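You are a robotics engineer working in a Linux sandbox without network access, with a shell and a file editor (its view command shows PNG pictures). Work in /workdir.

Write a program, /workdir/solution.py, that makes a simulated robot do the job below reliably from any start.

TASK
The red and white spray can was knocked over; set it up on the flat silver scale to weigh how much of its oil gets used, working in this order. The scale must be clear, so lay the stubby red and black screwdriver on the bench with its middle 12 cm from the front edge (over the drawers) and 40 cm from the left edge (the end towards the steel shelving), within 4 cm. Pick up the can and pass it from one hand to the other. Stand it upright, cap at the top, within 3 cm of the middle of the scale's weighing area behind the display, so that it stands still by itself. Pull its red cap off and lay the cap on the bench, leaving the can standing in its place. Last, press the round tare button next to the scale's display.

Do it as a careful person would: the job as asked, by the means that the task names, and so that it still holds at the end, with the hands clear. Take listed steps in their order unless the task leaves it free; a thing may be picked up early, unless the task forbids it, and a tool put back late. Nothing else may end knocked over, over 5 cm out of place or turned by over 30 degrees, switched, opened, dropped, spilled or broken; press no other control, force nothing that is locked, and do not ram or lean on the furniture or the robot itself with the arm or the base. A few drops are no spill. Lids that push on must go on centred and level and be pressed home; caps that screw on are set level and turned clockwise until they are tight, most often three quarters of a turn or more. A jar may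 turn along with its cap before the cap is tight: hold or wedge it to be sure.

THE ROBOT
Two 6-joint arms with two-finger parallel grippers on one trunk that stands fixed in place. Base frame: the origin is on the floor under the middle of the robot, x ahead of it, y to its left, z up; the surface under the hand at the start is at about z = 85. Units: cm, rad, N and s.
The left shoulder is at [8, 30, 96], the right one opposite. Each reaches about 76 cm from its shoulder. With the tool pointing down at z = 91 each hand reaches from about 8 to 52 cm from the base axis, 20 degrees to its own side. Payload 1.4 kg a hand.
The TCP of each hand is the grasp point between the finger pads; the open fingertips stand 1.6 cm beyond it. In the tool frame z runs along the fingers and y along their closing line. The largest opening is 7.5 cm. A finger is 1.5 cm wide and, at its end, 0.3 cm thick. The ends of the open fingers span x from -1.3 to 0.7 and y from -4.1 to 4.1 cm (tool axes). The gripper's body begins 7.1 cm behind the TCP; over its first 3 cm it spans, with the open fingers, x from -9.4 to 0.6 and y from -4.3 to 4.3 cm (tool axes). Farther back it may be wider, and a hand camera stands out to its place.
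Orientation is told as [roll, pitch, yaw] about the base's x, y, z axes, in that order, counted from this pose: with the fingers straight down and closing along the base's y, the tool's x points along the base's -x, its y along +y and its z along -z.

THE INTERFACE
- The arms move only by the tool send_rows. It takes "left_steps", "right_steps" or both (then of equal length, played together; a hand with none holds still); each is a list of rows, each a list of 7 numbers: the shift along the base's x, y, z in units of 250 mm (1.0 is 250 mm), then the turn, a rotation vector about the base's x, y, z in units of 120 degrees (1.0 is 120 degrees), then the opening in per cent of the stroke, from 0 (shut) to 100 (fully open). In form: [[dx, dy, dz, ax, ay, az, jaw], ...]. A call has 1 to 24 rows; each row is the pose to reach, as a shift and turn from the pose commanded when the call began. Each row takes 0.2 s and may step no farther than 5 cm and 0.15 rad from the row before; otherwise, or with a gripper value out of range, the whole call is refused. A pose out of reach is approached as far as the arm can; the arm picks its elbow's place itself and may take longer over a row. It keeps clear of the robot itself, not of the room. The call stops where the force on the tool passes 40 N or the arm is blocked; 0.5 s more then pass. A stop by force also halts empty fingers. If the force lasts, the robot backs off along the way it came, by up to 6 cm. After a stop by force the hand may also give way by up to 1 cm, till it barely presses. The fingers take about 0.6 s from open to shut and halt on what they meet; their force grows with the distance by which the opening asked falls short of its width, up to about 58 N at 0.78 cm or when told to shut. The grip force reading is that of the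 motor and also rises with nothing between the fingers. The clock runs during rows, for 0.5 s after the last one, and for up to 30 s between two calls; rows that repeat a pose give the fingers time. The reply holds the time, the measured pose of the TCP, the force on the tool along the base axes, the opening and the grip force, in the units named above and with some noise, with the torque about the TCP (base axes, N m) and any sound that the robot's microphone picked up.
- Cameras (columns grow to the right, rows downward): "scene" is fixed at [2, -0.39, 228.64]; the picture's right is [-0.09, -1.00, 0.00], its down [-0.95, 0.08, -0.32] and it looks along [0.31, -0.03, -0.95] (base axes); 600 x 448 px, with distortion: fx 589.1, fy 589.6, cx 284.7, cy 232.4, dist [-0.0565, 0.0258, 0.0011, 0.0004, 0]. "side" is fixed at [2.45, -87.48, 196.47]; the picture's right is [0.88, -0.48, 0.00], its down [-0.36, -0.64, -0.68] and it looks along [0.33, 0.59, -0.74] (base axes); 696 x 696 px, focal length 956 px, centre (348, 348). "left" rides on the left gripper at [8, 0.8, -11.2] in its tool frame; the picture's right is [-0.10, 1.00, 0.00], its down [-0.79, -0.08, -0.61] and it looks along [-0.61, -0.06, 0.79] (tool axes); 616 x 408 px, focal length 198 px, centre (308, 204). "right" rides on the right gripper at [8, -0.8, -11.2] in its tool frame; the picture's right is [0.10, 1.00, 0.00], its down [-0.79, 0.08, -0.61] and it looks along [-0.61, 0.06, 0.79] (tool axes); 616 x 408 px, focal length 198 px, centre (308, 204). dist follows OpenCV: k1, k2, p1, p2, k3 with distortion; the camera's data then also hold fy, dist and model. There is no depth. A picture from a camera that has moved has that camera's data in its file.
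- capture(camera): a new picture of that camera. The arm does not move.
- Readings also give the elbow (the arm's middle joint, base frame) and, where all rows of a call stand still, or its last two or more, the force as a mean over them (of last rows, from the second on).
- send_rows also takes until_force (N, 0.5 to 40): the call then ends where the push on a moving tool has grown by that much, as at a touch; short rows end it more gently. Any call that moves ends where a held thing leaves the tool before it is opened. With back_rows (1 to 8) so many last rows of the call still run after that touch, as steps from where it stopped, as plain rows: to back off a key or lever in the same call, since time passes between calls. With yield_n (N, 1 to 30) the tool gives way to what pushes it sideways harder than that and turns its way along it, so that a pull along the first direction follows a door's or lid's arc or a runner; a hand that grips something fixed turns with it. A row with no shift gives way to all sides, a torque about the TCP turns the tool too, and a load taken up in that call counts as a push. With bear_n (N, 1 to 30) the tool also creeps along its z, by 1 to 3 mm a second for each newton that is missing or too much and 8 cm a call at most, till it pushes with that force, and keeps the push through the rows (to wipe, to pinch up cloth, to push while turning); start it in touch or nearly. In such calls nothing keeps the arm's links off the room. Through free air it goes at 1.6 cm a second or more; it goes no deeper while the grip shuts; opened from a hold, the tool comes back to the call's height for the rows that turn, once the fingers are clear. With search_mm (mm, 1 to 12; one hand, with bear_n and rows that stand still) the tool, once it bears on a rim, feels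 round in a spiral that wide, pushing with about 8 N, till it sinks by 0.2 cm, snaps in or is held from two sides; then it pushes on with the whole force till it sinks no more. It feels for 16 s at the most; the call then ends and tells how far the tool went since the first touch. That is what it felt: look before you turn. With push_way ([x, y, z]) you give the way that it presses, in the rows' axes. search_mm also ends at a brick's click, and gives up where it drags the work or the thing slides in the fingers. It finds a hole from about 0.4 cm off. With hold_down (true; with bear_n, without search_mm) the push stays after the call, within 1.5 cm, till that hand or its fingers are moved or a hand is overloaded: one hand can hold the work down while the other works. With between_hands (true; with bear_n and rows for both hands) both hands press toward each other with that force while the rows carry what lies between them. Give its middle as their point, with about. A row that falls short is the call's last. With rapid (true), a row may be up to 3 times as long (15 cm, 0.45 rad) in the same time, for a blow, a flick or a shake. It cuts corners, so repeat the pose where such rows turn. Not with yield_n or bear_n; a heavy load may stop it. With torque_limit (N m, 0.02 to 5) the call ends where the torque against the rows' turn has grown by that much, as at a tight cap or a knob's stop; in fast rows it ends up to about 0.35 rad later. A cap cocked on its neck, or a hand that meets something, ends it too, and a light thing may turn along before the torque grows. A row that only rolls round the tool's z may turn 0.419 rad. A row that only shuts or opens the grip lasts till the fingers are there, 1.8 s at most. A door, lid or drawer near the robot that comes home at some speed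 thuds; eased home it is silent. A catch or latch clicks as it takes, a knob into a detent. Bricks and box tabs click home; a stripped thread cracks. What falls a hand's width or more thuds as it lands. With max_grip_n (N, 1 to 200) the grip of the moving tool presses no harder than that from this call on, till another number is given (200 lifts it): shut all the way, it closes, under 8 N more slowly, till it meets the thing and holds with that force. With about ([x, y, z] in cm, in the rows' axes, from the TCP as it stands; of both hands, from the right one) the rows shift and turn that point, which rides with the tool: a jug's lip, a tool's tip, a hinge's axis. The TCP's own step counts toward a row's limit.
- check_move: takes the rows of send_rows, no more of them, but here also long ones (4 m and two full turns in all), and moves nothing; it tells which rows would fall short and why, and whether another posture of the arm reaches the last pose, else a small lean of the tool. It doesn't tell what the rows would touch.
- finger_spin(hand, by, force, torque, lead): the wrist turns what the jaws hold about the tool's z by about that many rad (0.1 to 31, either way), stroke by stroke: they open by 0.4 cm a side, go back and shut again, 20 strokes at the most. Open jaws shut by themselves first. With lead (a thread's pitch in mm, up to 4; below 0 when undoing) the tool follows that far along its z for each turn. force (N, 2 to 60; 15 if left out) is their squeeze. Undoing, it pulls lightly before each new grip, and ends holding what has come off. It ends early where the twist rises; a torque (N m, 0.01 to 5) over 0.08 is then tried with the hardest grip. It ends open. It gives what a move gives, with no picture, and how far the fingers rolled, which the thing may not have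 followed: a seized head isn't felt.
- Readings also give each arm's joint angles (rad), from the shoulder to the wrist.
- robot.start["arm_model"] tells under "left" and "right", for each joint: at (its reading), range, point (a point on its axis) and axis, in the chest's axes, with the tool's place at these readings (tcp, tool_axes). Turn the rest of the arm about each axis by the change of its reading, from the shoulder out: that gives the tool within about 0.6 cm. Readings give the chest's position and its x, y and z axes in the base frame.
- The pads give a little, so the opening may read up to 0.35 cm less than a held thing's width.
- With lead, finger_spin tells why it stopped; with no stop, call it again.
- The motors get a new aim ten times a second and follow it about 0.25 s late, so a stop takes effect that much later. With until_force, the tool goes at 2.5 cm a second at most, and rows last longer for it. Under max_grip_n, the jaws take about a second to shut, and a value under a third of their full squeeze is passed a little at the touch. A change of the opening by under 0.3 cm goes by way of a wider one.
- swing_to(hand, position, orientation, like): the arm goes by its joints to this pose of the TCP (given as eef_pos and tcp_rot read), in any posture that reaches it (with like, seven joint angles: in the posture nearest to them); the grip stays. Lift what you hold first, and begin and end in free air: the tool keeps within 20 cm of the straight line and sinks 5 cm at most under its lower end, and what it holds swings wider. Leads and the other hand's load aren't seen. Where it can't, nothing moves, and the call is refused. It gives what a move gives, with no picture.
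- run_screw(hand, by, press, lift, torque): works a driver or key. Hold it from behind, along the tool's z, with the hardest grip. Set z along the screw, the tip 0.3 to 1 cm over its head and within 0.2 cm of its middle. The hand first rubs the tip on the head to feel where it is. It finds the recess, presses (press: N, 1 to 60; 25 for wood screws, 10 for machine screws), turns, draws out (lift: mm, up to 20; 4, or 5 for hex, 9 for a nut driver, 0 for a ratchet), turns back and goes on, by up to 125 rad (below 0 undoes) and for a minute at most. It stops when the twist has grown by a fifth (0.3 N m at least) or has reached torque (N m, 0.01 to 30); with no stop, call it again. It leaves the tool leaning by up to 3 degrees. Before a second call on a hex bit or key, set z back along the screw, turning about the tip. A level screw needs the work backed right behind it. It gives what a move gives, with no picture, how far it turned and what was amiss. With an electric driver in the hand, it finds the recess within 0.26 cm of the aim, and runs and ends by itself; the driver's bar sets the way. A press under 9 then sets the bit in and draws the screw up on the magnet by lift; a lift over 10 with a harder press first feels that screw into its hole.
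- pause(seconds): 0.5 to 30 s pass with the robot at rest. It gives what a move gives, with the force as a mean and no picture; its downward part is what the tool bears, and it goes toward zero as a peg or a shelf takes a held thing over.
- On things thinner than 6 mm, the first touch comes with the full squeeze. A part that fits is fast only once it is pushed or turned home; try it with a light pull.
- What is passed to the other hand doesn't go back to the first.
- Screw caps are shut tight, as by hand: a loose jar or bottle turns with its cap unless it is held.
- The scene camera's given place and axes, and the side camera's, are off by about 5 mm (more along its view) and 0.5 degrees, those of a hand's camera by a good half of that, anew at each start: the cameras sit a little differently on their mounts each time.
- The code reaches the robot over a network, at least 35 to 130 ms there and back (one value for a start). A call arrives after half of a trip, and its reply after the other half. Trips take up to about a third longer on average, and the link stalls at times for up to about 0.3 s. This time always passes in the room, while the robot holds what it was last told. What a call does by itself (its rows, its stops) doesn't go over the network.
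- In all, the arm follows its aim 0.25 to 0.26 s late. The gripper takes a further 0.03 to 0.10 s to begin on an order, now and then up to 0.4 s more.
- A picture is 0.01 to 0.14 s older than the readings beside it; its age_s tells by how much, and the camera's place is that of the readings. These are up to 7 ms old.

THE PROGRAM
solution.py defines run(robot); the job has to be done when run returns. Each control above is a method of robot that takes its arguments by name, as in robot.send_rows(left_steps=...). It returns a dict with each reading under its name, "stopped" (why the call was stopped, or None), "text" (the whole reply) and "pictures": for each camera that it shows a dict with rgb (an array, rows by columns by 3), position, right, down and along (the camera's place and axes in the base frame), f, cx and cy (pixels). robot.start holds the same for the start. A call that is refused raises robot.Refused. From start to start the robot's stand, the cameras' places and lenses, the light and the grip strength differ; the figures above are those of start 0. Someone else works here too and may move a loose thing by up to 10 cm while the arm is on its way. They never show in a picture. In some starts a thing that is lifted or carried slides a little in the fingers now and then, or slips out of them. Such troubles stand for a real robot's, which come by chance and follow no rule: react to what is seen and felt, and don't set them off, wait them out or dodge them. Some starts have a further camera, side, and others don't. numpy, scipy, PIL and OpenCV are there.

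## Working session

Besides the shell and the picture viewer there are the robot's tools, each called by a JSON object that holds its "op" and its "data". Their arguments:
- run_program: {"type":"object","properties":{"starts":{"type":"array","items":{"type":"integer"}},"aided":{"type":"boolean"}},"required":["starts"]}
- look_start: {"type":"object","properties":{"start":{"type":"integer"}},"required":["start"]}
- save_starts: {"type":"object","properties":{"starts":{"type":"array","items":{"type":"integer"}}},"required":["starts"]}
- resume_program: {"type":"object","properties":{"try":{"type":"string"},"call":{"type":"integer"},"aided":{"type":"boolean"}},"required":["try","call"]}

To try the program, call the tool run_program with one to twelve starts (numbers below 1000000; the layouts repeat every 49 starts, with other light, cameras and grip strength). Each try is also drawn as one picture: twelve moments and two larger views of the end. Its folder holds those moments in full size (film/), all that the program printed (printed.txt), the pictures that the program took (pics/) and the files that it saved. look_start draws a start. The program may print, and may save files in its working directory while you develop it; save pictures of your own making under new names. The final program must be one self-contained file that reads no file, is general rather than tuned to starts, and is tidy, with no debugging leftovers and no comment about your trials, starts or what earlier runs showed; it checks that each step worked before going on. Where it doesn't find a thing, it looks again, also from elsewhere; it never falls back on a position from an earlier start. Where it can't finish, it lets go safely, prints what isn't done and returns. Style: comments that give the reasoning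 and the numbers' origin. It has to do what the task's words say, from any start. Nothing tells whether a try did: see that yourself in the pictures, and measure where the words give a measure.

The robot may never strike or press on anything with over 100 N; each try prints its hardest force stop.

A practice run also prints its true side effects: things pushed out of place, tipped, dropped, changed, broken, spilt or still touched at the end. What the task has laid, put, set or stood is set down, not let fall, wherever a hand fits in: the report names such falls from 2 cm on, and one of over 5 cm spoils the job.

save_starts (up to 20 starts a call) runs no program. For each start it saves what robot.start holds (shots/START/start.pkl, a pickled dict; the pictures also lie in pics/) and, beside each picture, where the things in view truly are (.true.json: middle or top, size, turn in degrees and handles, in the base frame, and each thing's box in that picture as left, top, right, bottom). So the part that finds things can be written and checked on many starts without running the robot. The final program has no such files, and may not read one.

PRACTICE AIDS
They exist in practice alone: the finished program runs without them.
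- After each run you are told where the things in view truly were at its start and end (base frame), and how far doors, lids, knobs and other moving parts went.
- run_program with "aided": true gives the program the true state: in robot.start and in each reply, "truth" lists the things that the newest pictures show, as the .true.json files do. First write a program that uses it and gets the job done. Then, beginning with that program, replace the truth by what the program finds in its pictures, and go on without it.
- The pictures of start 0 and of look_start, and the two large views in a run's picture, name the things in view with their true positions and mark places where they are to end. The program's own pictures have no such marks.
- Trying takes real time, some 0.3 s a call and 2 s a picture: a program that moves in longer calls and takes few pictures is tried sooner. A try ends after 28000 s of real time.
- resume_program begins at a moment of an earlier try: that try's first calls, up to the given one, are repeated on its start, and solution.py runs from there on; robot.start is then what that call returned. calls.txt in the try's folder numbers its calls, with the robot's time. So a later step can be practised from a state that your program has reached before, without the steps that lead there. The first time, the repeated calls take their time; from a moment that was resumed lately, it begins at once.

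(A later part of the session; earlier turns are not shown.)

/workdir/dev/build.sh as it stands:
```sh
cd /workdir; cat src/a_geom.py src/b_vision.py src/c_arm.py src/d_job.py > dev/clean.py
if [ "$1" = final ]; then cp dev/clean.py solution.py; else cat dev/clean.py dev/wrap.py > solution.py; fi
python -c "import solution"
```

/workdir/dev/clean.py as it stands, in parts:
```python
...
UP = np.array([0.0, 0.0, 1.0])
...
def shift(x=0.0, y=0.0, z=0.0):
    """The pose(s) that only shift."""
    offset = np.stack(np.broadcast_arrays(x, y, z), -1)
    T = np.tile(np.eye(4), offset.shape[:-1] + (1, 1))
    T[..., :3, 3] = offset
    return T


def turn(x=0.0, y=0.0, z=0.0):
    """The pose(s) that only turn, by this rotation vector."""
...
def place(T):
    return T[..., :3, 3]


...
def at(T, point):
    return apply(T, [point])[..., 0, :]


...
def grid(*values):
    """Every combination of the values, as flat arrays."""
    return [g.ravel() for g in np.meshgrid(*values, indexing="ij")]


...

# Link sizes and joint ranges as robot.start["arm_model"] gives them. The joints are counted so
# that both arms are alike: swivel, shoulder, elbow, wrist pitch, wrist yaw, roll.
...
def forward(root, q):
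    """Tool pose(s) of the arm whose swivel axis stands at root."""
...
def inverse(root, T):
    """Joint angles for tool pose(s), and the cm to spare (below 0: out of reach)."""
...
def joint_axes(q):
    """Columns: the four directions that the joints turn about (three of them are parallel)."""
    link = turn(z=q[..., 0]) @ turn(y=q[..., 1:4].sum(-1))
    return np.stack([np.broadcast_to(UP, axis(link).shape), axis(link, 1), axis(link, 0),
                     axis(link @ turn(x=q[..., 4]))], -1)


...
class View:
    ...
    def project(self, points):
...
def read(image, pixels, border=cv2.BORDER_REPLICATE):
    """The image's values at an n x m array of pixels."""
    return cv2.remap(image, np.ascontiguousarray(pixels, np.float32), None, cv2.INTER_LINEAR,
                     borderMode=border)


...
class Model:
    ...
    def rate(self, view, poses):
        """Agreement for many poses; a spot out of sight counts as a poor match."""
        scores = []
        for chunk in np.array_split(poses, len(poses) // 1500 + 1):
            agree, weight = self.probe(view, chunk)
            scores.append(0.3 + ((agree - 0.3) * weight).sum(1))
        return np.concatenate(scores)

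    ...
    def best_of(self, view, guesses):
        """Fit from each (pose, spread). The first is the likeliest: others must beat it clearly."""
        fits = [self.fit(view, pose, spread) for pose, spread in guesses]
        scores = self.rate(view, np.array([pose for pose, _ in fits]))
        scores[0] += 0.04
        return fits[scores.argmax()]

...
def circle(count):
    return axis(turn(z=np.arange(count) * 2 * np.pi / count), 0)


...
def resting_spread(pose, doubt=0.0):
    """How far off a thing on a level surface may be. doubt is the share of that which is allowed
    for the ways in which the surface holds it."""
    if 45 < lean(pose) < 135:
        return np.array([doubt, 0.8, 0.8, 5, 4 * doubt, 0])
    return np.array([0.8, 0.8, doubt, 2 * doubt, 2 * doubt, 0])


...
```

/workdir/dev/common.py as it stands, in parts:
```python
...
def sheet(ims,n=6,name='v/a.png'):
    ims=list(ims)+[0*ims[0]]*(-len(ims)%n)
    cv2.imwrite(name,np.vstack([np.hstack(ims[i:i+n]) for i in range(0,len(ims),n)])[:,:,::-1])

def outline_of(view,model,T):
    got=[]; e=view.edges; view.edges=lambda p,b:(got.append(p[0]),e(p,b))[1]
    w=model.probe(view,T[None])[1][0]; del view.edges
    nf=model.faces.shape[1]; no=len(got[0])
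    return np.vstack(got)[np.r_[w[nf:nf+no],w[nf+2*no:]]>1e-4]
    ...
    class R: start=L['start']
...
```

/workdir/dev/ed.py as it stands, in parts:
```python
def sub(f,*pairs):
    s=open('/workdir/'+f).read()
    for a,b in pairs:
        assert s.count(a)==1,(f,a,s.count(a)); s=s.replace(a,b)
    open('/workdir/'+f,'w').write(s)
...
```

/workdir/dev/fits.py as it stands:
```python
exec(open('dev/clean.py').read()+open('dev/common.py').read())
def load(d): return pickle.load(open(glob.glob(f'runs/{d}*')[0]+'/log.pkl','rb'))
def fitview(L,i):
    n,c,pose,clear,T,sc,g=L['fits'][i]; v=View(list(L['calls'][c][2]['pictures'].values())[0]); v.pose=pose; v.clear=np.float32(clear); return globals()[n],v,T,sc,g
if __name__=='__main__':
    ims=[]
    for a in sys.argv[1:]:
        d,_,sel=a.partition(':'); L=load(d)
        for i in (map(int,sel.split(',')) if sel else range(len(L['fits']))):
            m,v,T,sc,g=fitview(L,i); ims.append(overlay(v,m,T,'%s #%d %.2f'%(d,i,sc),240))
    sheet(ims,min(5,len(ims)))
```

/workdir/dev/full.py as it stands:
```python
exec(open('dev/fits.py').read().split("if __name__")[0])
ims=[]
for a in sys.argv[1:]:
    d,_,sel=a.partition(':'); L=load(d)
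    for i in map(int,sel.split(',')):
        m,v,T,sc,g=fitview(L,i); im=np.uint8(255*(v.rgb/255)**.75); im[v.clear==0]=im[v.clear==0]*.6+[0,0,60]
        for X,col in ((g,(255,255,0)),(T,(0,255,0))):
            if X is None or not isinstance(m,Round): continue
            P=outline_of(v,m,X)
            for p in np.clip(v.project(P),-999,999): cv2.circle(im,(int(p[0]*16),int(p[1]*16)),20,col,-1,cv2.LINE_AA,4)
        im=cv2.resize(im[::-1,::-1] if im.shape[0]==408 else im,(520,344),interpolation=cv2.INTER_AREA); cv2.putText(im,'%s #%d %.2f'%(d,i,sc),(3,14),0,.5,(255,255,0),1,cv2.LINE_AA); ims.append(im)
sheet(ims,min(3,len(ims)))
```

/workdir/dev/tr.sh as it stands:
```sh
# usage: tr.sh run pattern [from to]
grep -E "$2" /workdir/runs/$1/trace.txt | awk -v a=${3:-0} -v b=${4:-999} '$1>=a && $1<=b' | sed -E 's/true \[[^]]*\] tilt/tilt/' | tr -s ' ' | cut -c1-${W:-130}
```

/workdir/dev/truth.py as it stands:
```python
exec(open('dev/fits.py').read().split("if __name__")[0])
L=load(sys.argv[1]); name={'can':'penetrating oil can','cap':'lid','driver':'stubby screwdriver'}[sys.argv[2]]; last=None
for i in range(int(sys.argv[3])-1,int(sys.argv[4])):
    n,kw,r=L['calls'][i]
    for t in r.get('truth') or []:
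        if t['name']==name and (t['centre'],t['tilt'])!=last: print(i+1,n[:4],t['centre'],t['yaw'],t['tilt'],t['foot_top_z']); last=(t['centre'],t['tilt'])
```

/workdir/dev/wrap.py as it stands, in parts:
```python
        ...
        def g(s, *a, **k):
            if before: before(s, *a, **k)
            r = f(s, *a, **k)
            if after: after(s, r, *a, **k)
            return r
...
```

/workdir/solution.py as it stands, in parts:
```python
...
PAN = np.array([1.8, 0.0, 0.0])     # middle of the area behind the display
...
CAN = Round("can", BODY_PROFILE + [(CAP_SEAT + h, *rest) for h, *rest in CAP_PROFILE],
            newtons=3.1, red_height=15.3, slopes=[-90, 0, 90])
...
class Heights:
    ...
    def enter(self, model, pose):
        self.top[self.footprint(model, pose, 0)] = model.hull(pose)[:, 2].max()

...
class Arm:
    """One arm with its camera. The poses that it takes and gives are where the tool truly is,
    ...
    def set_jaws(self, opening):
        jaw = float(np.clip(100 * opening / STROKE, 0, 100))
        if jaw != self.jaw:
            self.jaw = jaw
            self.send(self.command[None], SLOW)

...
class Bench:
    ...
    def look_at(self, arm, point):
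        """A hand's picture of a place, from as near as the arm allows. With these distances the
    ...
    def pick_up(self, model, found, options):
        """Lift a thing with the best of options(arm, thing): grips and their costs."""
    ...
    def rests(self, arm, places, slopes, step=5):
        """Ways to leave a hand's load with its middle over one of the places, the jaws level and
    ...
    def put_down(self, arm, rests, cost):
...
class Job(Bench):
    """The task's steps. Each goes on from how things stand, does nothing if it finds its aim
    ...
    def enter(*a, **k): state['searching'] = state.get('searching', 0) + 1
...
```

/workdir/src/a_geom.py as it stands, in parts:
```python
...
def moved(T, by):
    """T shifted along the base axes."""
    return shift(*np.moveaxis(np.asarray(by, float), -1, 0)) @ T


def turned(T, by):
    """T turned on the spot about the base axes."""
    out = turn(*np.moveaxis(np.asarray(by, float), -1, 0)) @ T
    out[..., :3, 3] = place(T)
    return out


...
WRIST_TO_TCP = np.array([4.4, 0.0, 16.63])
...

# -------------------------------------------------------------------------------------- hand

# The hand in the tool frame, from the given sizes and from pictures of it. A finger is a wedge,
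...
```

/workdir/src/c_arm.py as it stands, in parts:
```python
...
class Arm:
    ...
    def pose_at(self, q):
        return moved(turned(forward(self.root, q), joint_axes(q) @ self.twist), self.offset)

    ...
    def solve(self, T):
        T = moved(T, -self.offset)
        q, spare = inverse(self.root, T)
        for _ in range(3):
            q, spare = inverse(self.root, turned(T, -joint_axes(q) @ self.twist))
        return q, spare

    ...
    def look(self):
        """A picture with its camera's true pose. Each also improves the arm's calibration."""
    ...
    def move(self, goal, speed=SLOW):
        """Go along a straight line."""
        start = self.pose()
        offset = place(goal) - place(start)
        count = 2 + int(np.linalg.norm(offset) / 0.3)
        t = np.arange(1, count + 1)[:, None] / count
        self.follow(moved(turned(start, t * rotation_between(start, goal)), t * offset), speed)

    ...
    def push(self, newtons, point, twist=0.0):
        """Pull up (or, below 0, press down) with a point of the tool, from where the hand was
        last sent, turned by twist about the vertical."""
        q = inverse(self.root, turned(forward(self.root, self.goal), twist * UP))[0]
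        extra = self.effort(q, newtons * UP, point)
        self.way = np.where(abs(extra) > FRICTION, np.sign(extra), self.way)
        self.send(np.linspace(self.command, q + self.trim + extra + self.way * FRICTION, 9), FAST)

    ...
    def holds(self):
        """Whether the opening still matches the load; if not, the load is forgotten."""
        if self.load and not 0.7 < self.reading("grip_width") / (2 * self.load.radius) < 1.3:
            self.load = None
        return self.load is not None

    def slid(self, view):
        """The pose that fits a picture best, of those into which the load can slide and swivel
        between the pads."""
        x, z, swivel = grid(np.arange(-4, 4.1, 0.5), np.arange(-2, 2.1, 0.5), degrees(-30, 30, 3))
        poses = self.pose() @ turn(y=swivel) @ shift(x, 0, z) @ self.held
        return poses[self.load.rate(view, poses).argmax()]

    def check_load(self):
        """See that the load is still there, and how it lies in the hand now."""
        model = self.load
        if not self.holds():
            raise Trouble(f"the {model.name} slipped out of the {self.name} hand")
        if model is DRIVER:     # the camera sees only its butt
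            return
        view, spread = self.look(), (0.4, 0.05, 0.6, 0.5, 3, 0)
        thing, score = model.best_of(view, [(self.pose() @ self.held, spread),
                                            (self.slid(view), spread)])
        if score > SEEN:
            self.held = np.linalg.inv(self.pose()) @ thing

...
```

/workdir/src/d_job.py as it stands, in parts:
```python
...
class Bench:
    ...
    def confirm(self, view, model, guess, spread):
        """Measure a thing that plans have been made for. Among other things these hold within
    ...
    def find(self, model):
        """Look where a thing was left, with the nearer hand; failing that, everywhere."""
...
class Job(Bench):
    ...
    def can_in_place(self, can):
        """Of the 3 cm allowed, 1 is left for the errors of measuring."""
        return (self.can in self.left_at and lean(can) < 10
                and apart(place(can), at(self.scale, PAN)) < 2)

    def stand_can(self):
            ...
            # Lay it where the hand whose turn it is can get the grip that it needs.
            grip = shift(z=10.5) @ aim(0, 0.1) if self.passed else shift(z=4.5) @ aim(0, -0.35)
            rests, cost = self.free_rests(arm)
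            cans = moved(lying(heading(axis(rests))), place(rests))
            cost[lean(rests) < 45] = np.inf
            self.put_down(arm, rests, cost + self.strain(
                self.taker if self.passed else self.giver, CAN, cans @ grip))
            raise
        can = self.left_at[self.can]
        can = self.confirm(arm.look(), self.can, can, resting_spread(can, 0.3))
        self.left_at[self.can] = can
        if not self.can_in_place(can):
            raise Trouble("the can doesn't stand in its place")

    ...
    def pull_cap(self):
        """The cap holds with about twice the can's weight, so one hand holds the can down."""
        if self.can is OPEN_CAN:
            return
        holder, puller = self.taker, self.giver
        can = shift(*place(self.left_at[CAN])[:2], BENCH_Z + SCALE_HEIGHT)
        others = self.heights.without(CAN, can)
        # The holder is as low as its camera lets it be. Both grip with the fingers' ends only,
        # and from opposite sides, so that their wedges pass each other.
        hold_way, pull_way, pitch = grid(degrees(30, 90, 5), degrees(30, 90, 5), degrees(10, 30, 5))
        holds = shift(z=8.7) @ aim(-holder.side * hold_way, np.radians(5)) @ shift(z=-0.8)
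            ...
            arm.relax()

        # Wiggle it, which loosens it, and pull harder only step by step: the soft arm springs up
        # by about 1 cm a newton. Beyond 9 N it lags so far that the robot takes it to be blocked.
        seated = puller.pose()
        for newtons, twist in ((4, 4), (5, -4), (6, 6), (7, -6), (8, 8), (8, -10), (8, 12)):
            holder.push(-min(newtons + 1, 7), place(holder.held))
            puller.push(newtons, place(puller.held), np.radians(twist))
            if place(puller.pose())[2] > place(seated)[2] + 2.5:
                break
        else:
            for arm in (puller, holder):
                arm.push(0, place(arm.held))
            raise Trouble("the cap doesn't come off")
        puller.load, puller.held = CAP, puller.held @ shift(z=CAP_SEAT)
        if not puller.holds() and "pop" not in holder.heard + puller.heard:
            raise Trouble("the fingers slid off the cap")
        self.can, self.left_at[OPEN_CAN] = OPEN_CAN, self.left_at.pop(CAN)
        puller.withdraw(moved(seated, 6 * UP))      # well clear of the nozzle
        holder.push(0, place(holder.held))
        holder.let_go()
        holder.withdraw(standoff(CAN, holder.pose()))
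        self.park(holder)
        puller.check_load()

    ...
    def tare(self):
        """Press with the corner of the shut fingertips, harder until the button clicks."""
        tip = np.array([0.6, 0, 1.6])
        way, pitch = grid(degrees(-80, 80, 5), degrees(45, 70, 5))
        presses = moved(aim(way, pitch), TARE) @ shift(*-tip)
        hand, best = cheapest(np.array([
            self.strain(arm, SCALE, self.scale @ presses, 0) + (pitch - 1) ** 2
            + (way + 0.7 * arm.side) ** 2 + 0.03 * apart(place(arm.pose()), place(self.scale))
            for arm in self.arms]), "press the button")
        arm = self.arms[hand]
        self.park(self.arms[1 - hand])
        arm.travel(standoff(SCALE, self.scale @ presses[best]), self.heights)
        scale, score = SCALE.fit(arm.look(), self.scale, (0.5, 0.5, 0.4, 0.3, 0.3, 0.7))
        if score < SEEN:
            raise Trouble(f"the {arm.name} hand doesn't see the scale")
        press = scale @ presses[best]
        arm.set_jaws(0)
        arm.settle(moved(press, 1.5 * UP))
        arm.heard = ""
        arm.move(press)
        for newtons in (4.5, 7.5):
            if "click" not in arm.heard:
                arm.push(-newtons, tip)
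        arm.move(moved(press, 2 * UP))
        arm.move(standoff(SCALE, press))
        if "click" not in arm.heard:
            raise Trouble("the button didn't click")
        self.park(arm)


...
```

```bash
cd /workdir; for d in runs/014_* runs/017_*; do echo -n "${d#runs/}: "; sed -n '/= hand_over/,/= pull_cap/p' $d/trace.txt | grep -B1 'l tool in load' | grep -v '^--' | sed -E 's/.*FIT(#[0-9]+) can ([0-9.]+).* (p-?[0-9]+) moved.*(tilt [0-9]+).*/\1 \2 \3 \4/; s/.*tool in load//' | tr -s ' ' | tr '\n' ' '; echo; done | cut -c1-170; python dev/full.py 017_start10:18,19 017_start12:19
```

```text
014_start1: #20 0.57 p-48 tilt 42  [-0.1 0. 11. ] az0 p12 #21 0.56 p-89 tilt 1  [-0.4 0. 11.1] az0 p11 
014_start5: #20 0.56 p-55 tilt 36  [-0.3 0.1 11. ] az-0 p8 #21 0.53 p-90 tilt 4  [-0.4 0.1 11. ] az-0 p9 
014_start6: #25 0.55 p-49 tilt 42  [-0.3 0. 11.3] az0 p10 #26 0.57 p-88 tilt 4  [-0.1 0. 11.3] az0 p12 
014_start7: #25 0.56 p-53 tilt 37  [-0.1 0.1 11.2] az-0 p9 #26 0.56 p-90 tilt 2  [-0.1 0. 11.3] az0 p10 
014_start8: #46 0.56 p-54 tilt 36  [-0. -0. 11.2] az0 p9 #47 0.54 p-89 tilt 3  [-0. 0. 11.3] az-0 p11 
014_start9: #26 0.56 p-54 tilt 36  [-0.2 0. 11.2] az-0 p11 #27 0.56 p-89 tilt 1  [-0.2 -0. 11.2] az0 p11 
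017_start10: #18 0.58 p-54 tilt 37  [-0.3 0.1 11.4] az-0 p6 #19 0.52 p-87 tilt 5  [-0.5 0. 11.4] az-0 p4 #26 0.58 p-88 tilt 1  [-0.2 -0. 12.2] az0 p14 #27 0.55 p-88 tilt 
017_start12: #18 0.57 p-54 tilt 36  [-0.2 0. 10.8] az0 p11 #19 0.55 p-88 tilt 1  [-0.4 0. 11. ] az-0 p10 
017_start13: #18 0.54 p-53 tilt 37  [-0.4 0. 11.2] az0 p9 #19 0.51 p-86 tilt 3  [-0.6 -0. 11.5] az0 p5 
017_start14: #18 0.58 p-54 tilt 36  [-0.3 0.1 11. ] az0 p11 #19 0.55 p-89 tilt 2  [-0.4 0. 11. ] az0 p12 
017_start16: #25 0.58 p-50 tilt 40  [-0.2 0.1 10.9] az0 p10 #26 0.55 p-88 tilt 0  [-0.3 0.1 11.6] az-0 p8 
017_start7: #18 0.55 p-53 tilt 38  [-0.3 0.1 11. ] az-0 p8 #19 0.54 p-89 tilt 4  [-0.4 0.1 11.1] az-0 p8 
```

View /workdir/v/a.png

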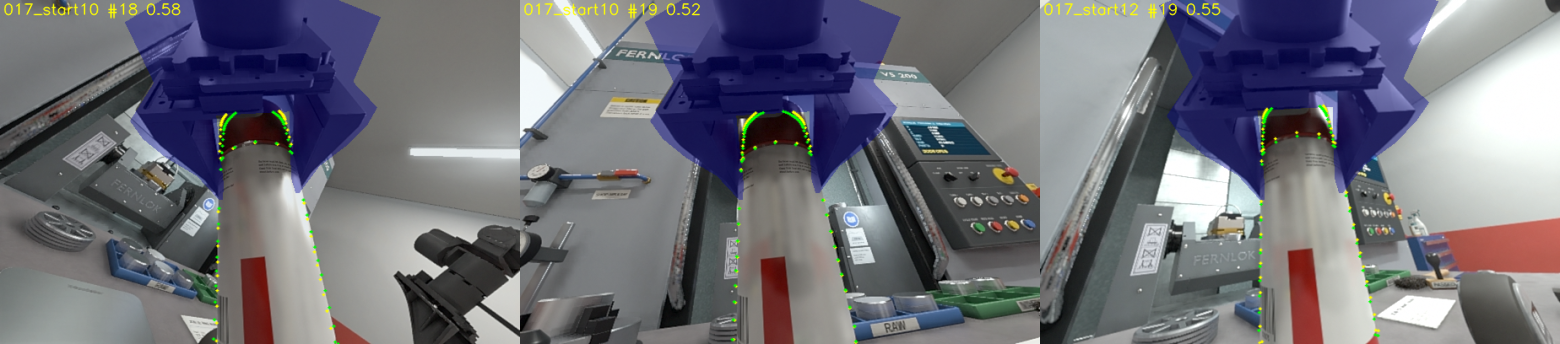

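```bash
cd /workdir; cat > /tmp/v.py <<'EOF'
exec(open('dev/fits.py').read().split("if __name__")[0])
ims=[]
for d,i in (('017_start10',18),('017_start13',18),('017_start7',18)):
    L=load(d); m,v,T,sc,g=fitview(L,i)
    tool=g@shift(z=10.6)
    print(d,[ (a,round(float(m.rate(v,g@shift(z=10.6)@turn(y=np.radians(a))@shift(*grid(np.arange(-.3,.31,.1),[-.1,-.05,0,.05,.1],-10.6+np.arange(-.8,.81,.2)))).max()),3)) for a in range(-8,9,2)])
    im=cv2.resize(v.rgb[:300,190:420],None,fx=2.2,fy=2.2,interpolation=cv2.INTER_CUBIC)
    for P,c in ((g,(255,255,0)),(T,(0,255,0))):
        for p in (v.project(outline_of(v,m,P))+.5-[190,0])*2.2: cv2.circle(im,(int(p[0]),int(p[1])),2,c,-1)
    ims.append(im)
sheet(ims,3)
EOF
python /tmp/v.py
```

```text
017_start10 [(-8, 0.384), (-6, 0.394), (-4, 0.405), (-2, 0.415), (0, 0.422), (2, 0.438), (4, 0.44), (6, 0.439), (8, 0.434)]
017_start13 [(-8, 0.383), (-6, 0.395), (-4, 0.405), (-2, 0.423), (0, 0.437), (2, 0.438), (4, 0.435), (6, 0.428), (8, 0.431)]
017_start7 [(-8, 0.379), (-6, 0.389), (-4, 0.397), (-2, 0.402), (0, 0.419), (2, 0.425), (4, 0.422), (6, 0.412), (8, 0.413)]
```

View /workdir/v/a.png

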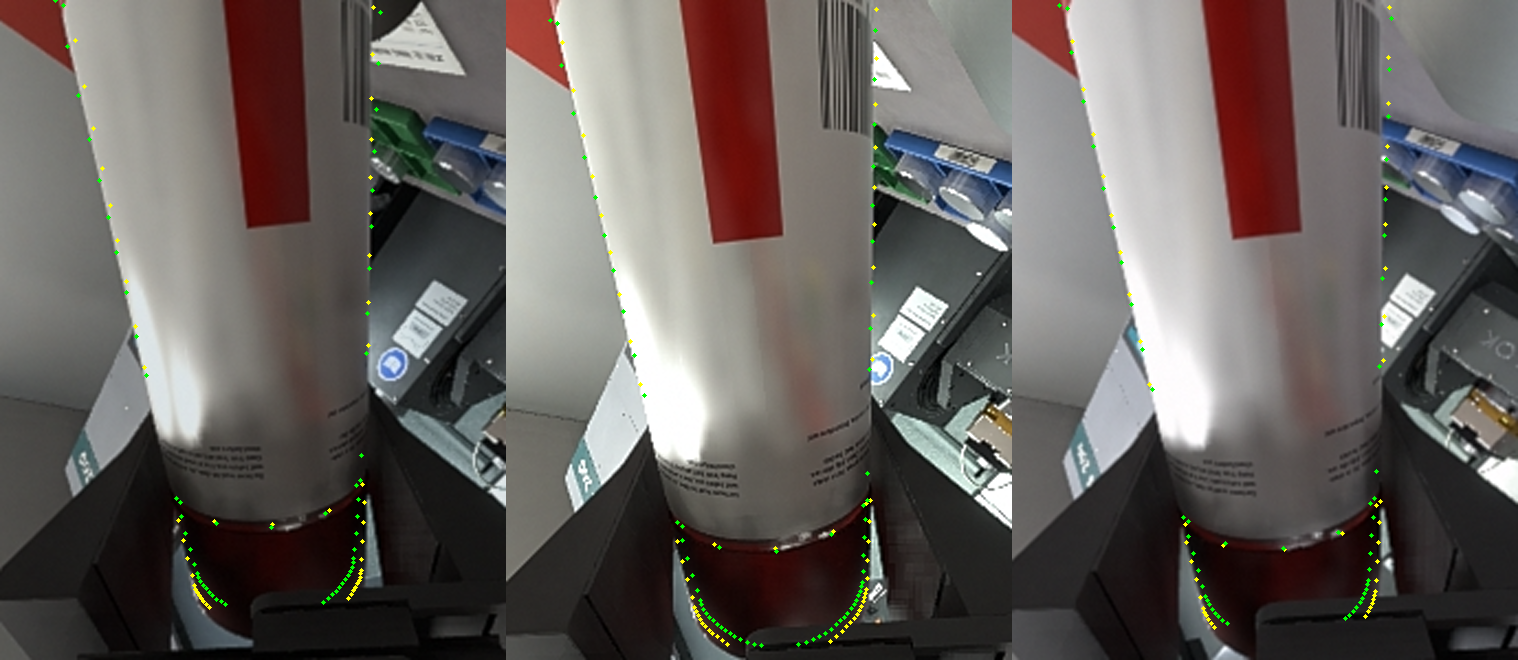

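```bash
cd /workdir; cat > dev/slides.py <<'EOF'
exec(open('dev/fits.py').read().split("if __name__")[0])
for d in sorted(sum([glob.glob('runs/'+a+'*') for a in sys.argv[1:]],[])):
    L=pickle.load(open(d+'/log.pkl','rb')); prev={}; out=[]
    for i,(n,kw,r) in enumerate(L['calls']):
        for h in ('left','right'):
            if h+'_eef_pos' not in r: continue
            ro,p,y=r[h+'_tcp_rot']; T=shift(*r[h+'_eef_pos'])@turn(z=y)@turn(y=p)@turn(x=ro)@turn(y=np.pi)
            for t in r.get('truth') or []:
                if t['name'] not in ('penetrating oil can','lid','stubby screwdriver'): continue
                k=(h,t['name']); rel=at(np.linalg.inv(T),t['centre'])
                if r[h+'_gripper_force']>15 and r[h+'_grip_width']>2 and np.linalg.norm(rel)<(3 if t['name']=='lid' else 7):
                    if k in prev and i-prev[k][0]<4 and np.linalg.norm(rel-prev[k][1])>1.0: out.append('%d %s %s %s'%(i+1,h[0],t['name'][-3:],(rel-prev[k][1]).round(1)))
                    prev[k]=(i,rel)
    if out: print(d[5:],'; '.join(out))
EOF
python dev/slides.py 013 014 017; W=140 sh dev/tr.sh 017_start13 'FIT|TROUB|====|jaws 0|TEXT' 125 157;  W=140 sh dev/tr.sh 017_start13 'FIT.*screw' 25 50; python dev/truth.py 017_start13 driver 25 130; python dev/truth.py 017_start16 can 50 60
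```

```text
013_start1 59 r can [-1.3  1.  -0.4]; 60 r can [ 2.  -2.1 -0.1]; 141 l can [ 1.5 -0.7 -0.1]
013_start2 75 l can [ 1.  -0.4 -0.1]
013_start3 97 l can [ 1.1 -0.7  0.1]; 141 r lid [-0.3 -0.7  1.3]
014_start1 79 l can [ 1.3 -0.9 -0.1]
014_start6 87 l can [ 1.  -0.4  0.3]
017_start10 54 r can [ 0.2  1.2 -0.8]; 55 r can [-0.3  1.3  0.7]; 74 l can [ 1.5 -0.9  1. ]; 148 r lid [ 0.3 -2.1 -1. ]
017_start12 31 l ver [ 1.6 -0.1  1.3]
017_start16 101 l can [ 1.7 -0.4  0.4]
126 FIT#27 cap 0.79 [ 45.6 -50.1 85.1] az3 p-90 moved [-0.06 -0.07 0.09] tilt 0 est-true [ 0.01 -0.46 0.09]
127 ===== clear_scale
129 FIT#28 screwdriver 0.62 [33.7 13.8 86.6] az21 p4 moved [-0.12 -0.08 -0.16] tilt 0 est-true [-0.42 -0.15 -0.32]
129 ===== stand_can
131 FIT#29 can 0.64 [56.2 -7.2 86.7] az-121 p-89 moved [ 0.19 -1.04 -0.24] tilt 0 est-true [-0.21 0.05 -0.09]
133 FIT#30 can 0.64 [56.3 -7.3 86.6] az-111 p-90 moved [ 0.07 -0.12 -0.12] tilt 0 est-true [-0.14 -0.07 -0.21]
135 FIT#31 can 0.66 [56.1 -6.4 87. ] az-71 p-90 moved [-0.14 0.96 0.43] tilt 0 est-true [-0.28 0.89 0.22]
138 FIT#32 can 0.65 [55.9 -6.6 86.9] az-53 p-90 moved [-0.21 -0.21 -0.1 ] tilt 0 est-true [-0.49 0.69 0.12]
142 l jaws 0.0 6.5 57.0 [56. -6.6 99. ] az-60 p15
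144 FIT#33 can 0.65 [56.1 -6.8 89.4] az102 p-88 moved [ 0.04 0.1 -0.03] tilt 1 est-true [-0.3 0.87 0.41]
147 FIT#34 can 0.67 [54.7 -4.9 89.9] az-156 p-90 moved [-0.04 0.01 -0.07] tilt 3 est-true [-0.3 1.06 0.32]
156 FIT#35 can 0.66 [54.6 -4.8 87.5] az-133 p-90 moved [-0.14 0.16 0.73] tilt 0 est-true [-0.3 0.9 0.73]
156 ===== tare
 43 FIT#8 screwdriver 0.59 [33.8 13.9 86.6] az20 p2 moved [-1.17 0.53 -0.26] tilt 0 est-true [-0.3 -0.08 -0.16]
25 send [52.8, -5.0, 88.4] -90.0 0 [86.8, 90.1]
29 send [52.8, -5.0, 88.5] -89.0 0 [86.8, 90.1]
30 send [52.4, -3.4, 91.5] -89.0 0 [89.9, 93.2]
31 send [44.6, 5.6, 93.7] -27.0 17 [90.7, 96.7]
32 send [39.0, 15.3, 91.0] 21.0 5 [89.0, 93.0]
33 send [38.9, 15.4, 89.1] 21.0 5 [87.1, 91.1]
34 send [38.9, 15.4, 87.9] 21.0 5 [85.9, 89.9]
35 send [37.8, 15.9, 86.7] 20.0 1 [85.0, 88.4]
36 send [38.7, 15.5, 87.0] 21.0 4 [85.1, 89.0]
37 send [38.5, 15.6, 86.7] 20.0 3 [84.9, 88.6]
38 send [38.5, 15.6, 86.8] 20.0 3 [84.9, 88.6]
39 send [38.6, 15.6, 86.6] 20.0 0 [85.0, 88.3]
50 send [64.4, -37.6, 88.3] -150.0 90 [83.6, 93.0]
59 send [64.6, -37.5, 88.3] -151.0 90 [83.6, 93.0]
60 send [63.7, -37.4, 88.3] -150.0 90 [83.7, 92.9]
```

```bash
cd /workdir; W=130 sh dev/tr.sh 017_start13 'FIT|jaws|TEXT|push|relax|settle|move' 96 113; python dev/truth.py 017_start13 can 86 115; for s in 7 10 12 14 16; do n=$(grep -m1 'heard: pop' runs/017_start$s/trace.txt | awk '{print $1}'); echo "s$s $n: $(python dev/truth.py 017_start$s can $((n-13)) $((n+6)) | awk '{printf "%s%s%s%s t%s | ", $1,$3,$4,$5,$7}')"; done
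```

```text
 96 l jaws 0.0 6.49 57.3 [55.5 -5.4 95.9] az-75 p5
 96 r jaws 7.5 7.52 0.0 [ 30.9 -40.1 105.2] az-20 p60
 98 FIT#23 can 0.74 [56.4 -7.1 87. ] az156 p-90 moved [ 0.62 -1.06 0.14] tilt 0 est-true [-0.07 0.1 0.17]
 99 r .move [ 52.5 -11.6 109.4] az50 p30 err [ 0.18 -0.01 0.01] [0.2 0.1 0.1] sp8.2 w 7.52
100 r .move [ 54.1 -9.7 106.6] az50 p30 err [ 0.06 0.06 -0.03] [-0.1 0.3 0.1] sp8.5 w 7.52
101 FIT#24 can 0.71 [56.4 -7.1 86.9] az136 p-90 moved [ 0.05 0. -0.08] tilt 0 est-true [-0.02 0.11 0.09]
102 r .move [ 54.1 -9.7 106.5] az50 p30 err [ 0.03 0.1 -0.1 ] [-0.2 0.3 0.1] sp8.5 w 7.52
102 r settle [ 54.1 -9.7 106.5] az50 p30 err [ 0.03 0.1 -0.1 ] [-0.2 0.3 0.1] sp8.5 w 7.52
103 r .move [ 56.2 -7.3 103. ] az50 p30 err [ 0.09 0.11 -0.04] [-0.3 0.4 0.2] sp8.4 w 7.52
103 r settle [ 56.2 -7.3 103. ] az50 p30 err [ 0.09 0.11 -0.04] [-0.3 0.4 0.2] sp8.4 w 7.52
104 r jaws 0.0 6.44 57.0 [ 56.2 -7.3 103.1] az50 p30
105 l relax [55.5 -5.4 95.9] az-75 p5
106 r relax [ 56.3 -7.4 103.1] az49 p30
107 l push -5 [] at [55.53 -5.34 95.65] p4.8 F [0.8, -0.3, 5.6] w 6.49
108 TEXT ['heard: pop']
108 r push 4 [4.] at [ 57.07 -7.02 105.36] p26.6 F [0.6, 1.1, -2.4] w 6.44
109 l push -6 [] at [55.51 -5.44 95.56] p4.8 F [1.9, -0.1, 7.0] w 6.49
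110 r push 5 [-4.] at [ 57.62 -6.7 108.25] p21.7 F [6.0, 1.6, 2.2] w 6.44
111 r .move [ 56.3 -7.4 109.1] az45 p22 err [ 0.01 -0.09 0.1 ] [ 0.1 -0. 0.1] sp9.0 w 6.44
112 l push 0 [] at [55.54 -5.41 95.84] p4.5 F [-0.6, 0.2, 1.4] w 6.49
113 l relax [55.6 -5.4 95.9] az-75 p4
86 send [56.4, -7.2, 94.9] 22.0 0 [86.8, 102.9]
108 send [56.4, -7.3, 94.9] 22.0 0 [86.8, 103.0]
s7 108: 95[60.0,-9.9,94.9] t0 | 96[60.0,-9.8,94.9] t0 | 97[60.1,-9.9,94.9] t0 | 104[60.0,-9.9,94.9] t0 | 112[60.1,-9.9,94.9] t0 | 
s10 140: 127[61.5,-0.8,94.9] t0 | 128[61.4,-0.9,94.9] t0 | 
s12 103: 90[59.7,-10.1,94.9] t0 | 94[59.7,-10.2,94.9] t0 | 98[59.8,-10.2,94.9] t0 | 99[59.7,-10.2,94.9] t0 | 103[59.6,-10.3,94.9] t0 | 107[59.7,-10.3,94.9] t0 | 109[59.6,-10.3,94.9] t0 | 
s14 109: 96[59.7,-5.1,94.9] t0 | 97[59.6,-5.1,94.9] t0 | 109[59.4,-5.3,94.9] t0 | 
s16 133: 120[65.6,-5.5,94.9] t0 | 129[65.5,-5.6,94.9] t0 | 131[65.4,-5.5,94.9] t0 | 133[65.5,-5.5,94.9] t0 | 137[65.6,-5.5,94.9] t0 | 
```

```bash
cd /workdir; cat > dev/t15.py <<'EOF'
exec(open('dev/fits.py').read().split("if __name__")[0])
import re
rows=[]
for d in sorted(glob.glob('runs/01[347]*')):
    L=pickle.load(open(d+'/log.pkl','rb')); tr=open(d+'/trace.txt').read().strip().split('\n')[-1]
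    A=[np.array([float(x) for x in a.split(',')]) for a in re.findall(r'array\(\[(.*?)\]',tr)]
    for n,c,pose,clear,T,sc,g in L['fits']:
        nm,kw,r=L['calls'][c]; h=kw['camera']
        if h=='scene' or n=='SCALE' or sc<(0.55 if n!='DRIVER' else .57): continue
        key={'CAN':('penetrating oil can',8.1),'OPEN_CAN':('penetrating oil can',8.1),'CAP':('lid',2.3),'DRIVER':('stubby screwdriver',4.75)}[n]
        t=[x for x in r.get('truth',[]) if x['name']==key[0]]
        if not t: continue
        k=int(h=='right'); e=t[0]['centre']-at(T,key[1]*UP)+A[k]
        if np.linalg.norm(e-A[k])>2.5: continue
        ro,p,y=r[h+'_tcp_rot']; P=shift(*r[h+'_eef_pos'])@turn(z=y)@turn(y=p)@turn(x=ro)@turn(y=np.pi)
        root=np.array(L['start']['arm_model'][h]['point'][0][:2]); q=inverse(root,P)[0]
        J=((place(forward(root,q+1e-4*np.eye(6)))-place(P))/1e-4).T
        rows.append((d+h,e,J,np.radians(A[2+k]),q,P))
pickle.dump(rows,open('/tmp/rows.pkl','wb'))
keys=sorted({r[0] for r in rows}); print(len(rows),len(keys))
def reg(feat,name,const=True):
    X=np.array([feat(*r[2:]) for r in rows]); E=np.array([r[1] for r in rows]); g=np.array([keys.index(r[0]) for r in rows])
    if const:
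        for k in range(len(keys)): X[g==k]-=X[g==k].mean(0); E[g==k]-=E[g==k].mean(0)
    w=np.linalg.lstsq(X.reshape(-1,X.shape[2]),E.ravel(),rcond=None)[0]; R=E-X@w
    print(name,'before',E.std(0),'after',R.std(0),'max',np.linalg.norm(R,axis=1).max().round(2),'w',w)
jt=lambda J,t,q,P:J*t[[0,1,1,1,2,3]]
reg(jt,'joint'); reg(jt,'joint noconst',False)
reg(lambda J,t,q,P:np.cross(joint_axes(q)@t,P[:3,:3].T).T,'pivot')
reg(lambda J,t,q,P:np.c_[jt(J,t,q,P),J*.01745],'joint+bias')
reg(lambda J,t,q,P:np.c_[jt(J,t,q,P),J*.01745],'joint+bias noconst',False)
EOF
python dev/t15.py
```

```text
Traceback (most recent call last):
  File "/workdir/dev/t15.py", line 15, in <module>
    ro,p,y=r[h+'_tcp_rot']; P=shift(*r[h+'_eef_pos'])@turn(z=y)@turn(y=p)@turn(x=ro)@turn(y=np.pi)
           ~^^^^^^^^^^^^^^
KeyError: 'left_tcp_rot'
```

```bash
cd /workdir; sed -i "s/^        ro,p,y=r\[h+'_tcp_rot'\]/        r=[x[2] for x in L['calls'][:c] if h+'_tcp_rot' in x[2]][-1]; ro,p,y=r[h+'_tcp_rot']/" dev/t15.py; python dev/t15.py
```

```text
384 32
joint before [0.29 0.33 0.27] after [0.23 0.24 0.2 ] max 1.65 w [0.61 0.05 0.28 0.56 0.89 1.01]
joint noconst before [0.58 0.42 0.67] after [0.38 0.39 0.29] max 1.72 w [ 0.51  0.57 -0.44  0.49  0.62  0.9 ]
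pivot before [0.29 0.33 0.27] after [0.25 0.24 0.2 ] max 1.62 w [ 6.15 -2.   13.91]
joint+bias before [0.29 0.33 0.27] after [0.22 0.23 0.19] max 1.62 w [ 0.56 -0.06  0.14  0.73  0.9   1.06 -0.21  0.43  0.87 -0.85 -0.07  0.29]
joint+bias noconst before [0.58 0.42 0.67] after [0.32 0.39 0.31] max 1.86 w [ 0.59  0.71 -0.66  0.55  0.69  0.95 -0.12 -0.68  1.02 -0.4  -0.43 -0.73]
```

```bash
cd /workdir; cat > /tmp/e.py <<'EOF'
exec(open('/workdir/dev/ed.py').read())
sub('src/a_geom.py',
('''# -------------------------------------------------------------------------------------- hand
''','''def twisted(T, by):
    """Tool pose(s) turned about the wrist, which is where the readings' error mostly arises."""
    return turned(T @ shift(*-WRIST_TO_TCP), by) @ shift(*WRIST_TO_TCP)


# -------------------------------------------------------------------------------------- hand
'''))
sub('src/c_arm.py',
('return moved(turned(forward(self.root, q), joint_axes','return moved(twisted(forward(self.root, q), joint_axes'),
('inverse(self.root, turned(T, -joint_axes(q)','inverse(self.root, twisted(T, -joint_axes(q)'),
('''        view, spread = self.look(), (0.4, 0.05, 0.6, 0.5, 3, 0)
        thing, score = model.best_of(view, [(self.pose() @ self.held, spread),
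                                            (self.slid(view), spread)])
''','''        # A swivel of 5 degrees moves the outline by only a pixel, so the first guess has none.
        view, guess = self.look(), self.pose() @ self.held
        thing, score = model.best_of(view, [(guess, (0.3, 0.05, 0.6, 0.5, 0, 0)),
                                            (self.slid(view), (0.3, 0.05, 0.3, 0.5, 2, 0))])
'''))
sub('src/d_job.py',
('''        can = self.left_at[self.can]
        can = self.confirm(arm.look(), self.can, can, resting_spread(can, 0.3))
        self.left_at[self.can] = can
        if not self.can_in_place(can):
''','''        if not self.can_in_place(self.find(self.can)):
'''),
('''        arm.move(press)
        for newtons in (4.5, 7.5):
            if "click" not in arm.heard:
                arm.push(-newtons, tip)
''','''        arm.move(moved(press, 0.4 * UP))
        for newtons in (5, 8):
            arm.push(-newtons, tip)
            if "click" in arm.heard:
                break
'''),
('''            if place(puller.pose())[2] > place(seated)[2] + 2.5:
''','''            popped = "pop" in holder.heard + puller.heard
            if popped or place(puller.pose())[2] > place(seated)[2] + 2.5:
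'''),
('''        if not puller.holds() and "pop" not in holder.heard + puller.heard:
''','''        if not puller.holds() and not popped:
'''))
EOF
python /tmp/e.py; sh dev/build.sh; W=140 sh dev/tr.sh 017_start16 'FIT|TROUB|jaws 0|TEXT|travel' 53 75; python dev/truth.py 017_start16 can 58 70
```

```text
 53 FIT#13 can 0.65 [ 60.4 -31.4 87.9] az-60 p-1 moved [-0.3 -0.17 -0.05] tilt 90 est-true [ 0.07 -0.8 -0.33]
 56 FIT#14 can 0.64 [ 60.6 -31.6 87.9] az-61 p-1 moved [ 0.05 -0.3 -0.01] tilt 90 est-true [ 0.13 -1.1 -0.34]
 59 r jaws 0.0 6.53 52.0 [ 62.9 -35.6 88.2] az-44 p58
 60 TEXT ['stopped in row 13 (right hand): the held thing left the tool; the commanded pose is now the measured one']
 60 TROUBLE the right hand stopped: stopped in row 13 (right hand): the held thing left the tool; the commanded pose is now the measured one
 64 r travel [ 31. -40. 105.] az-20 p60 err [ 0. 0.05 -0.14] [ 0.1 -0.1 -0.1] sp4.5 w 1.58
 65 l travel [ 39.3 19. 103. ] az-18 p60 err [ 0.06 -0.02 0.13] [-0.2 0.3 -0.3] sp6.1 w 7.53
 66 FIT#15 screwdriver 0.61 [47.1 20.3 86.6] az-69 p1 moved [ 0.02 0.02 -0.06] tilt 0 est-true [-0.43 0.09 -0.12]
 67 l travel [ 31. 40. 105.] az20 p60 err [ 0.13 -0.01 -0.08] [0.1 0.1 0.3] sp4.6 w 7.53
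 68 FIT#16 scale 0.54 [63. -5.2 86.8] az0 p-90 moved [0.07 0.03 0. ] 
 68 FIT#17 can 0.71 [ 59.7 -30.6 88.3] az-60 p-0 search tilt 90 est-true [ 0.04 -0.23 0. ]
 69 r travel [ 54.2 -36.8 103. ] az-8 p50 err [ 0.09 0.03 -0.04] [0.3 0.3 0.2] sp7.0 w 1.58
 71 FIT#18 can 0.71 [ 59.9 -31. 88. ] az-60 p-1 moved [ 0.13 -0.39 -0.18] tilt 90 est-true [ 0.17 -0.62 -0.19]
 72 r travel [ 59.5 -33.1 95.6] az-44 p57 err [-0.21 0.19 -0.41] [-0.5 -0.4 0.5] sp2.7 w 7.52
 73 FIT#19 can 0.65 [ 59.7 -31.2 87.9] az-60 p-1 moved [-0.08 -0.17 -0.14] tilt 90 est-true [ 0.08 -0.79 -0.33]
58 send [64.4, -37.6, 88.3] -150.0 90 [83.6, 93.0]
59 send [64.6, -37.5, 88.3] -151.0 90 [83.6, 93.0]
60 send [63.7, -37.4, 88.3] -150.0 90 [83.7, 92.9]
```

```bash
cd /workdir; cat > dev/mkfault.py <<'EOF'
# usage: mkfault.py start:fault ...   (practice only: my own gripper drops things to exercise the recovery paths)
import sys,pickle
m={}
for a in sys.argv[1:]:
    s,f=a.split(':'); S=pickle.load(open(f'/workdir/shots/{s}/start.pkl','rb')); m[round(float(S['pictures']['scene']['f']),1)]=f
assert len(m)==len(sys.argv)-1
open('/workdir/solution.py','a').write('''
_run2 = run
def run(robot):
    fault = %r.get(round(float(robot.start['pictures']['scene']['f']),1)); print('fault', fault); done = []
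    def drop(a):
        done.append(1); a.set_jaws(7.5); robot.pause(seconds=1.0); a.set_jaws(0)
    cl, sd, pc = Arm.check_load, Arm.set_down, Job.pull_cap; n = {}
    def check_load(a):
        k = (a.name[0], a.load.name[:3]); n[k] = n.get(k, 0) + 1
        if not done and fault == '%%s%%s%%d' %% (*k, n[k]): drop(a)
        return cl(a)
    Arm.check_load = check_load
    def pull_cap(j):
        if fault == 'movecan' and not done:
            done.append(1); old = j.left_at[CAN]; a = j.pick_up(CAN, old, j.can_grips); top = j.heights.top.copy()
            j.put_down(a, *j.rests(a, at(j.scale, PAN + [-3, -4.5, 0])[None], [0.0])); j.look_at(a, place(old) - [6, 0, 0])
            j.left_at[CAN] = old; j.heights.top = top; j.heights.enter(CAN, old)
        return pc(j)
    Job.pull_cap = pull_cap
    _run2(robot)
''' % m)
EOF
sh dev/build.sh; python dev/mkfault.py 15:rcan2 17:lcan1 18:lcan2 19:rcap1 20:movecan 21:lcan1; python -c "import solution"
```

```text
Traceback (most recent call last):
  File "/workdir/dev/mkfault.py", line 6, in <module>
    assert len(m)==len(sys.argv)-1
           ^^^^^^^^^^^^^^^^^^^^^^^
AssertionError
```

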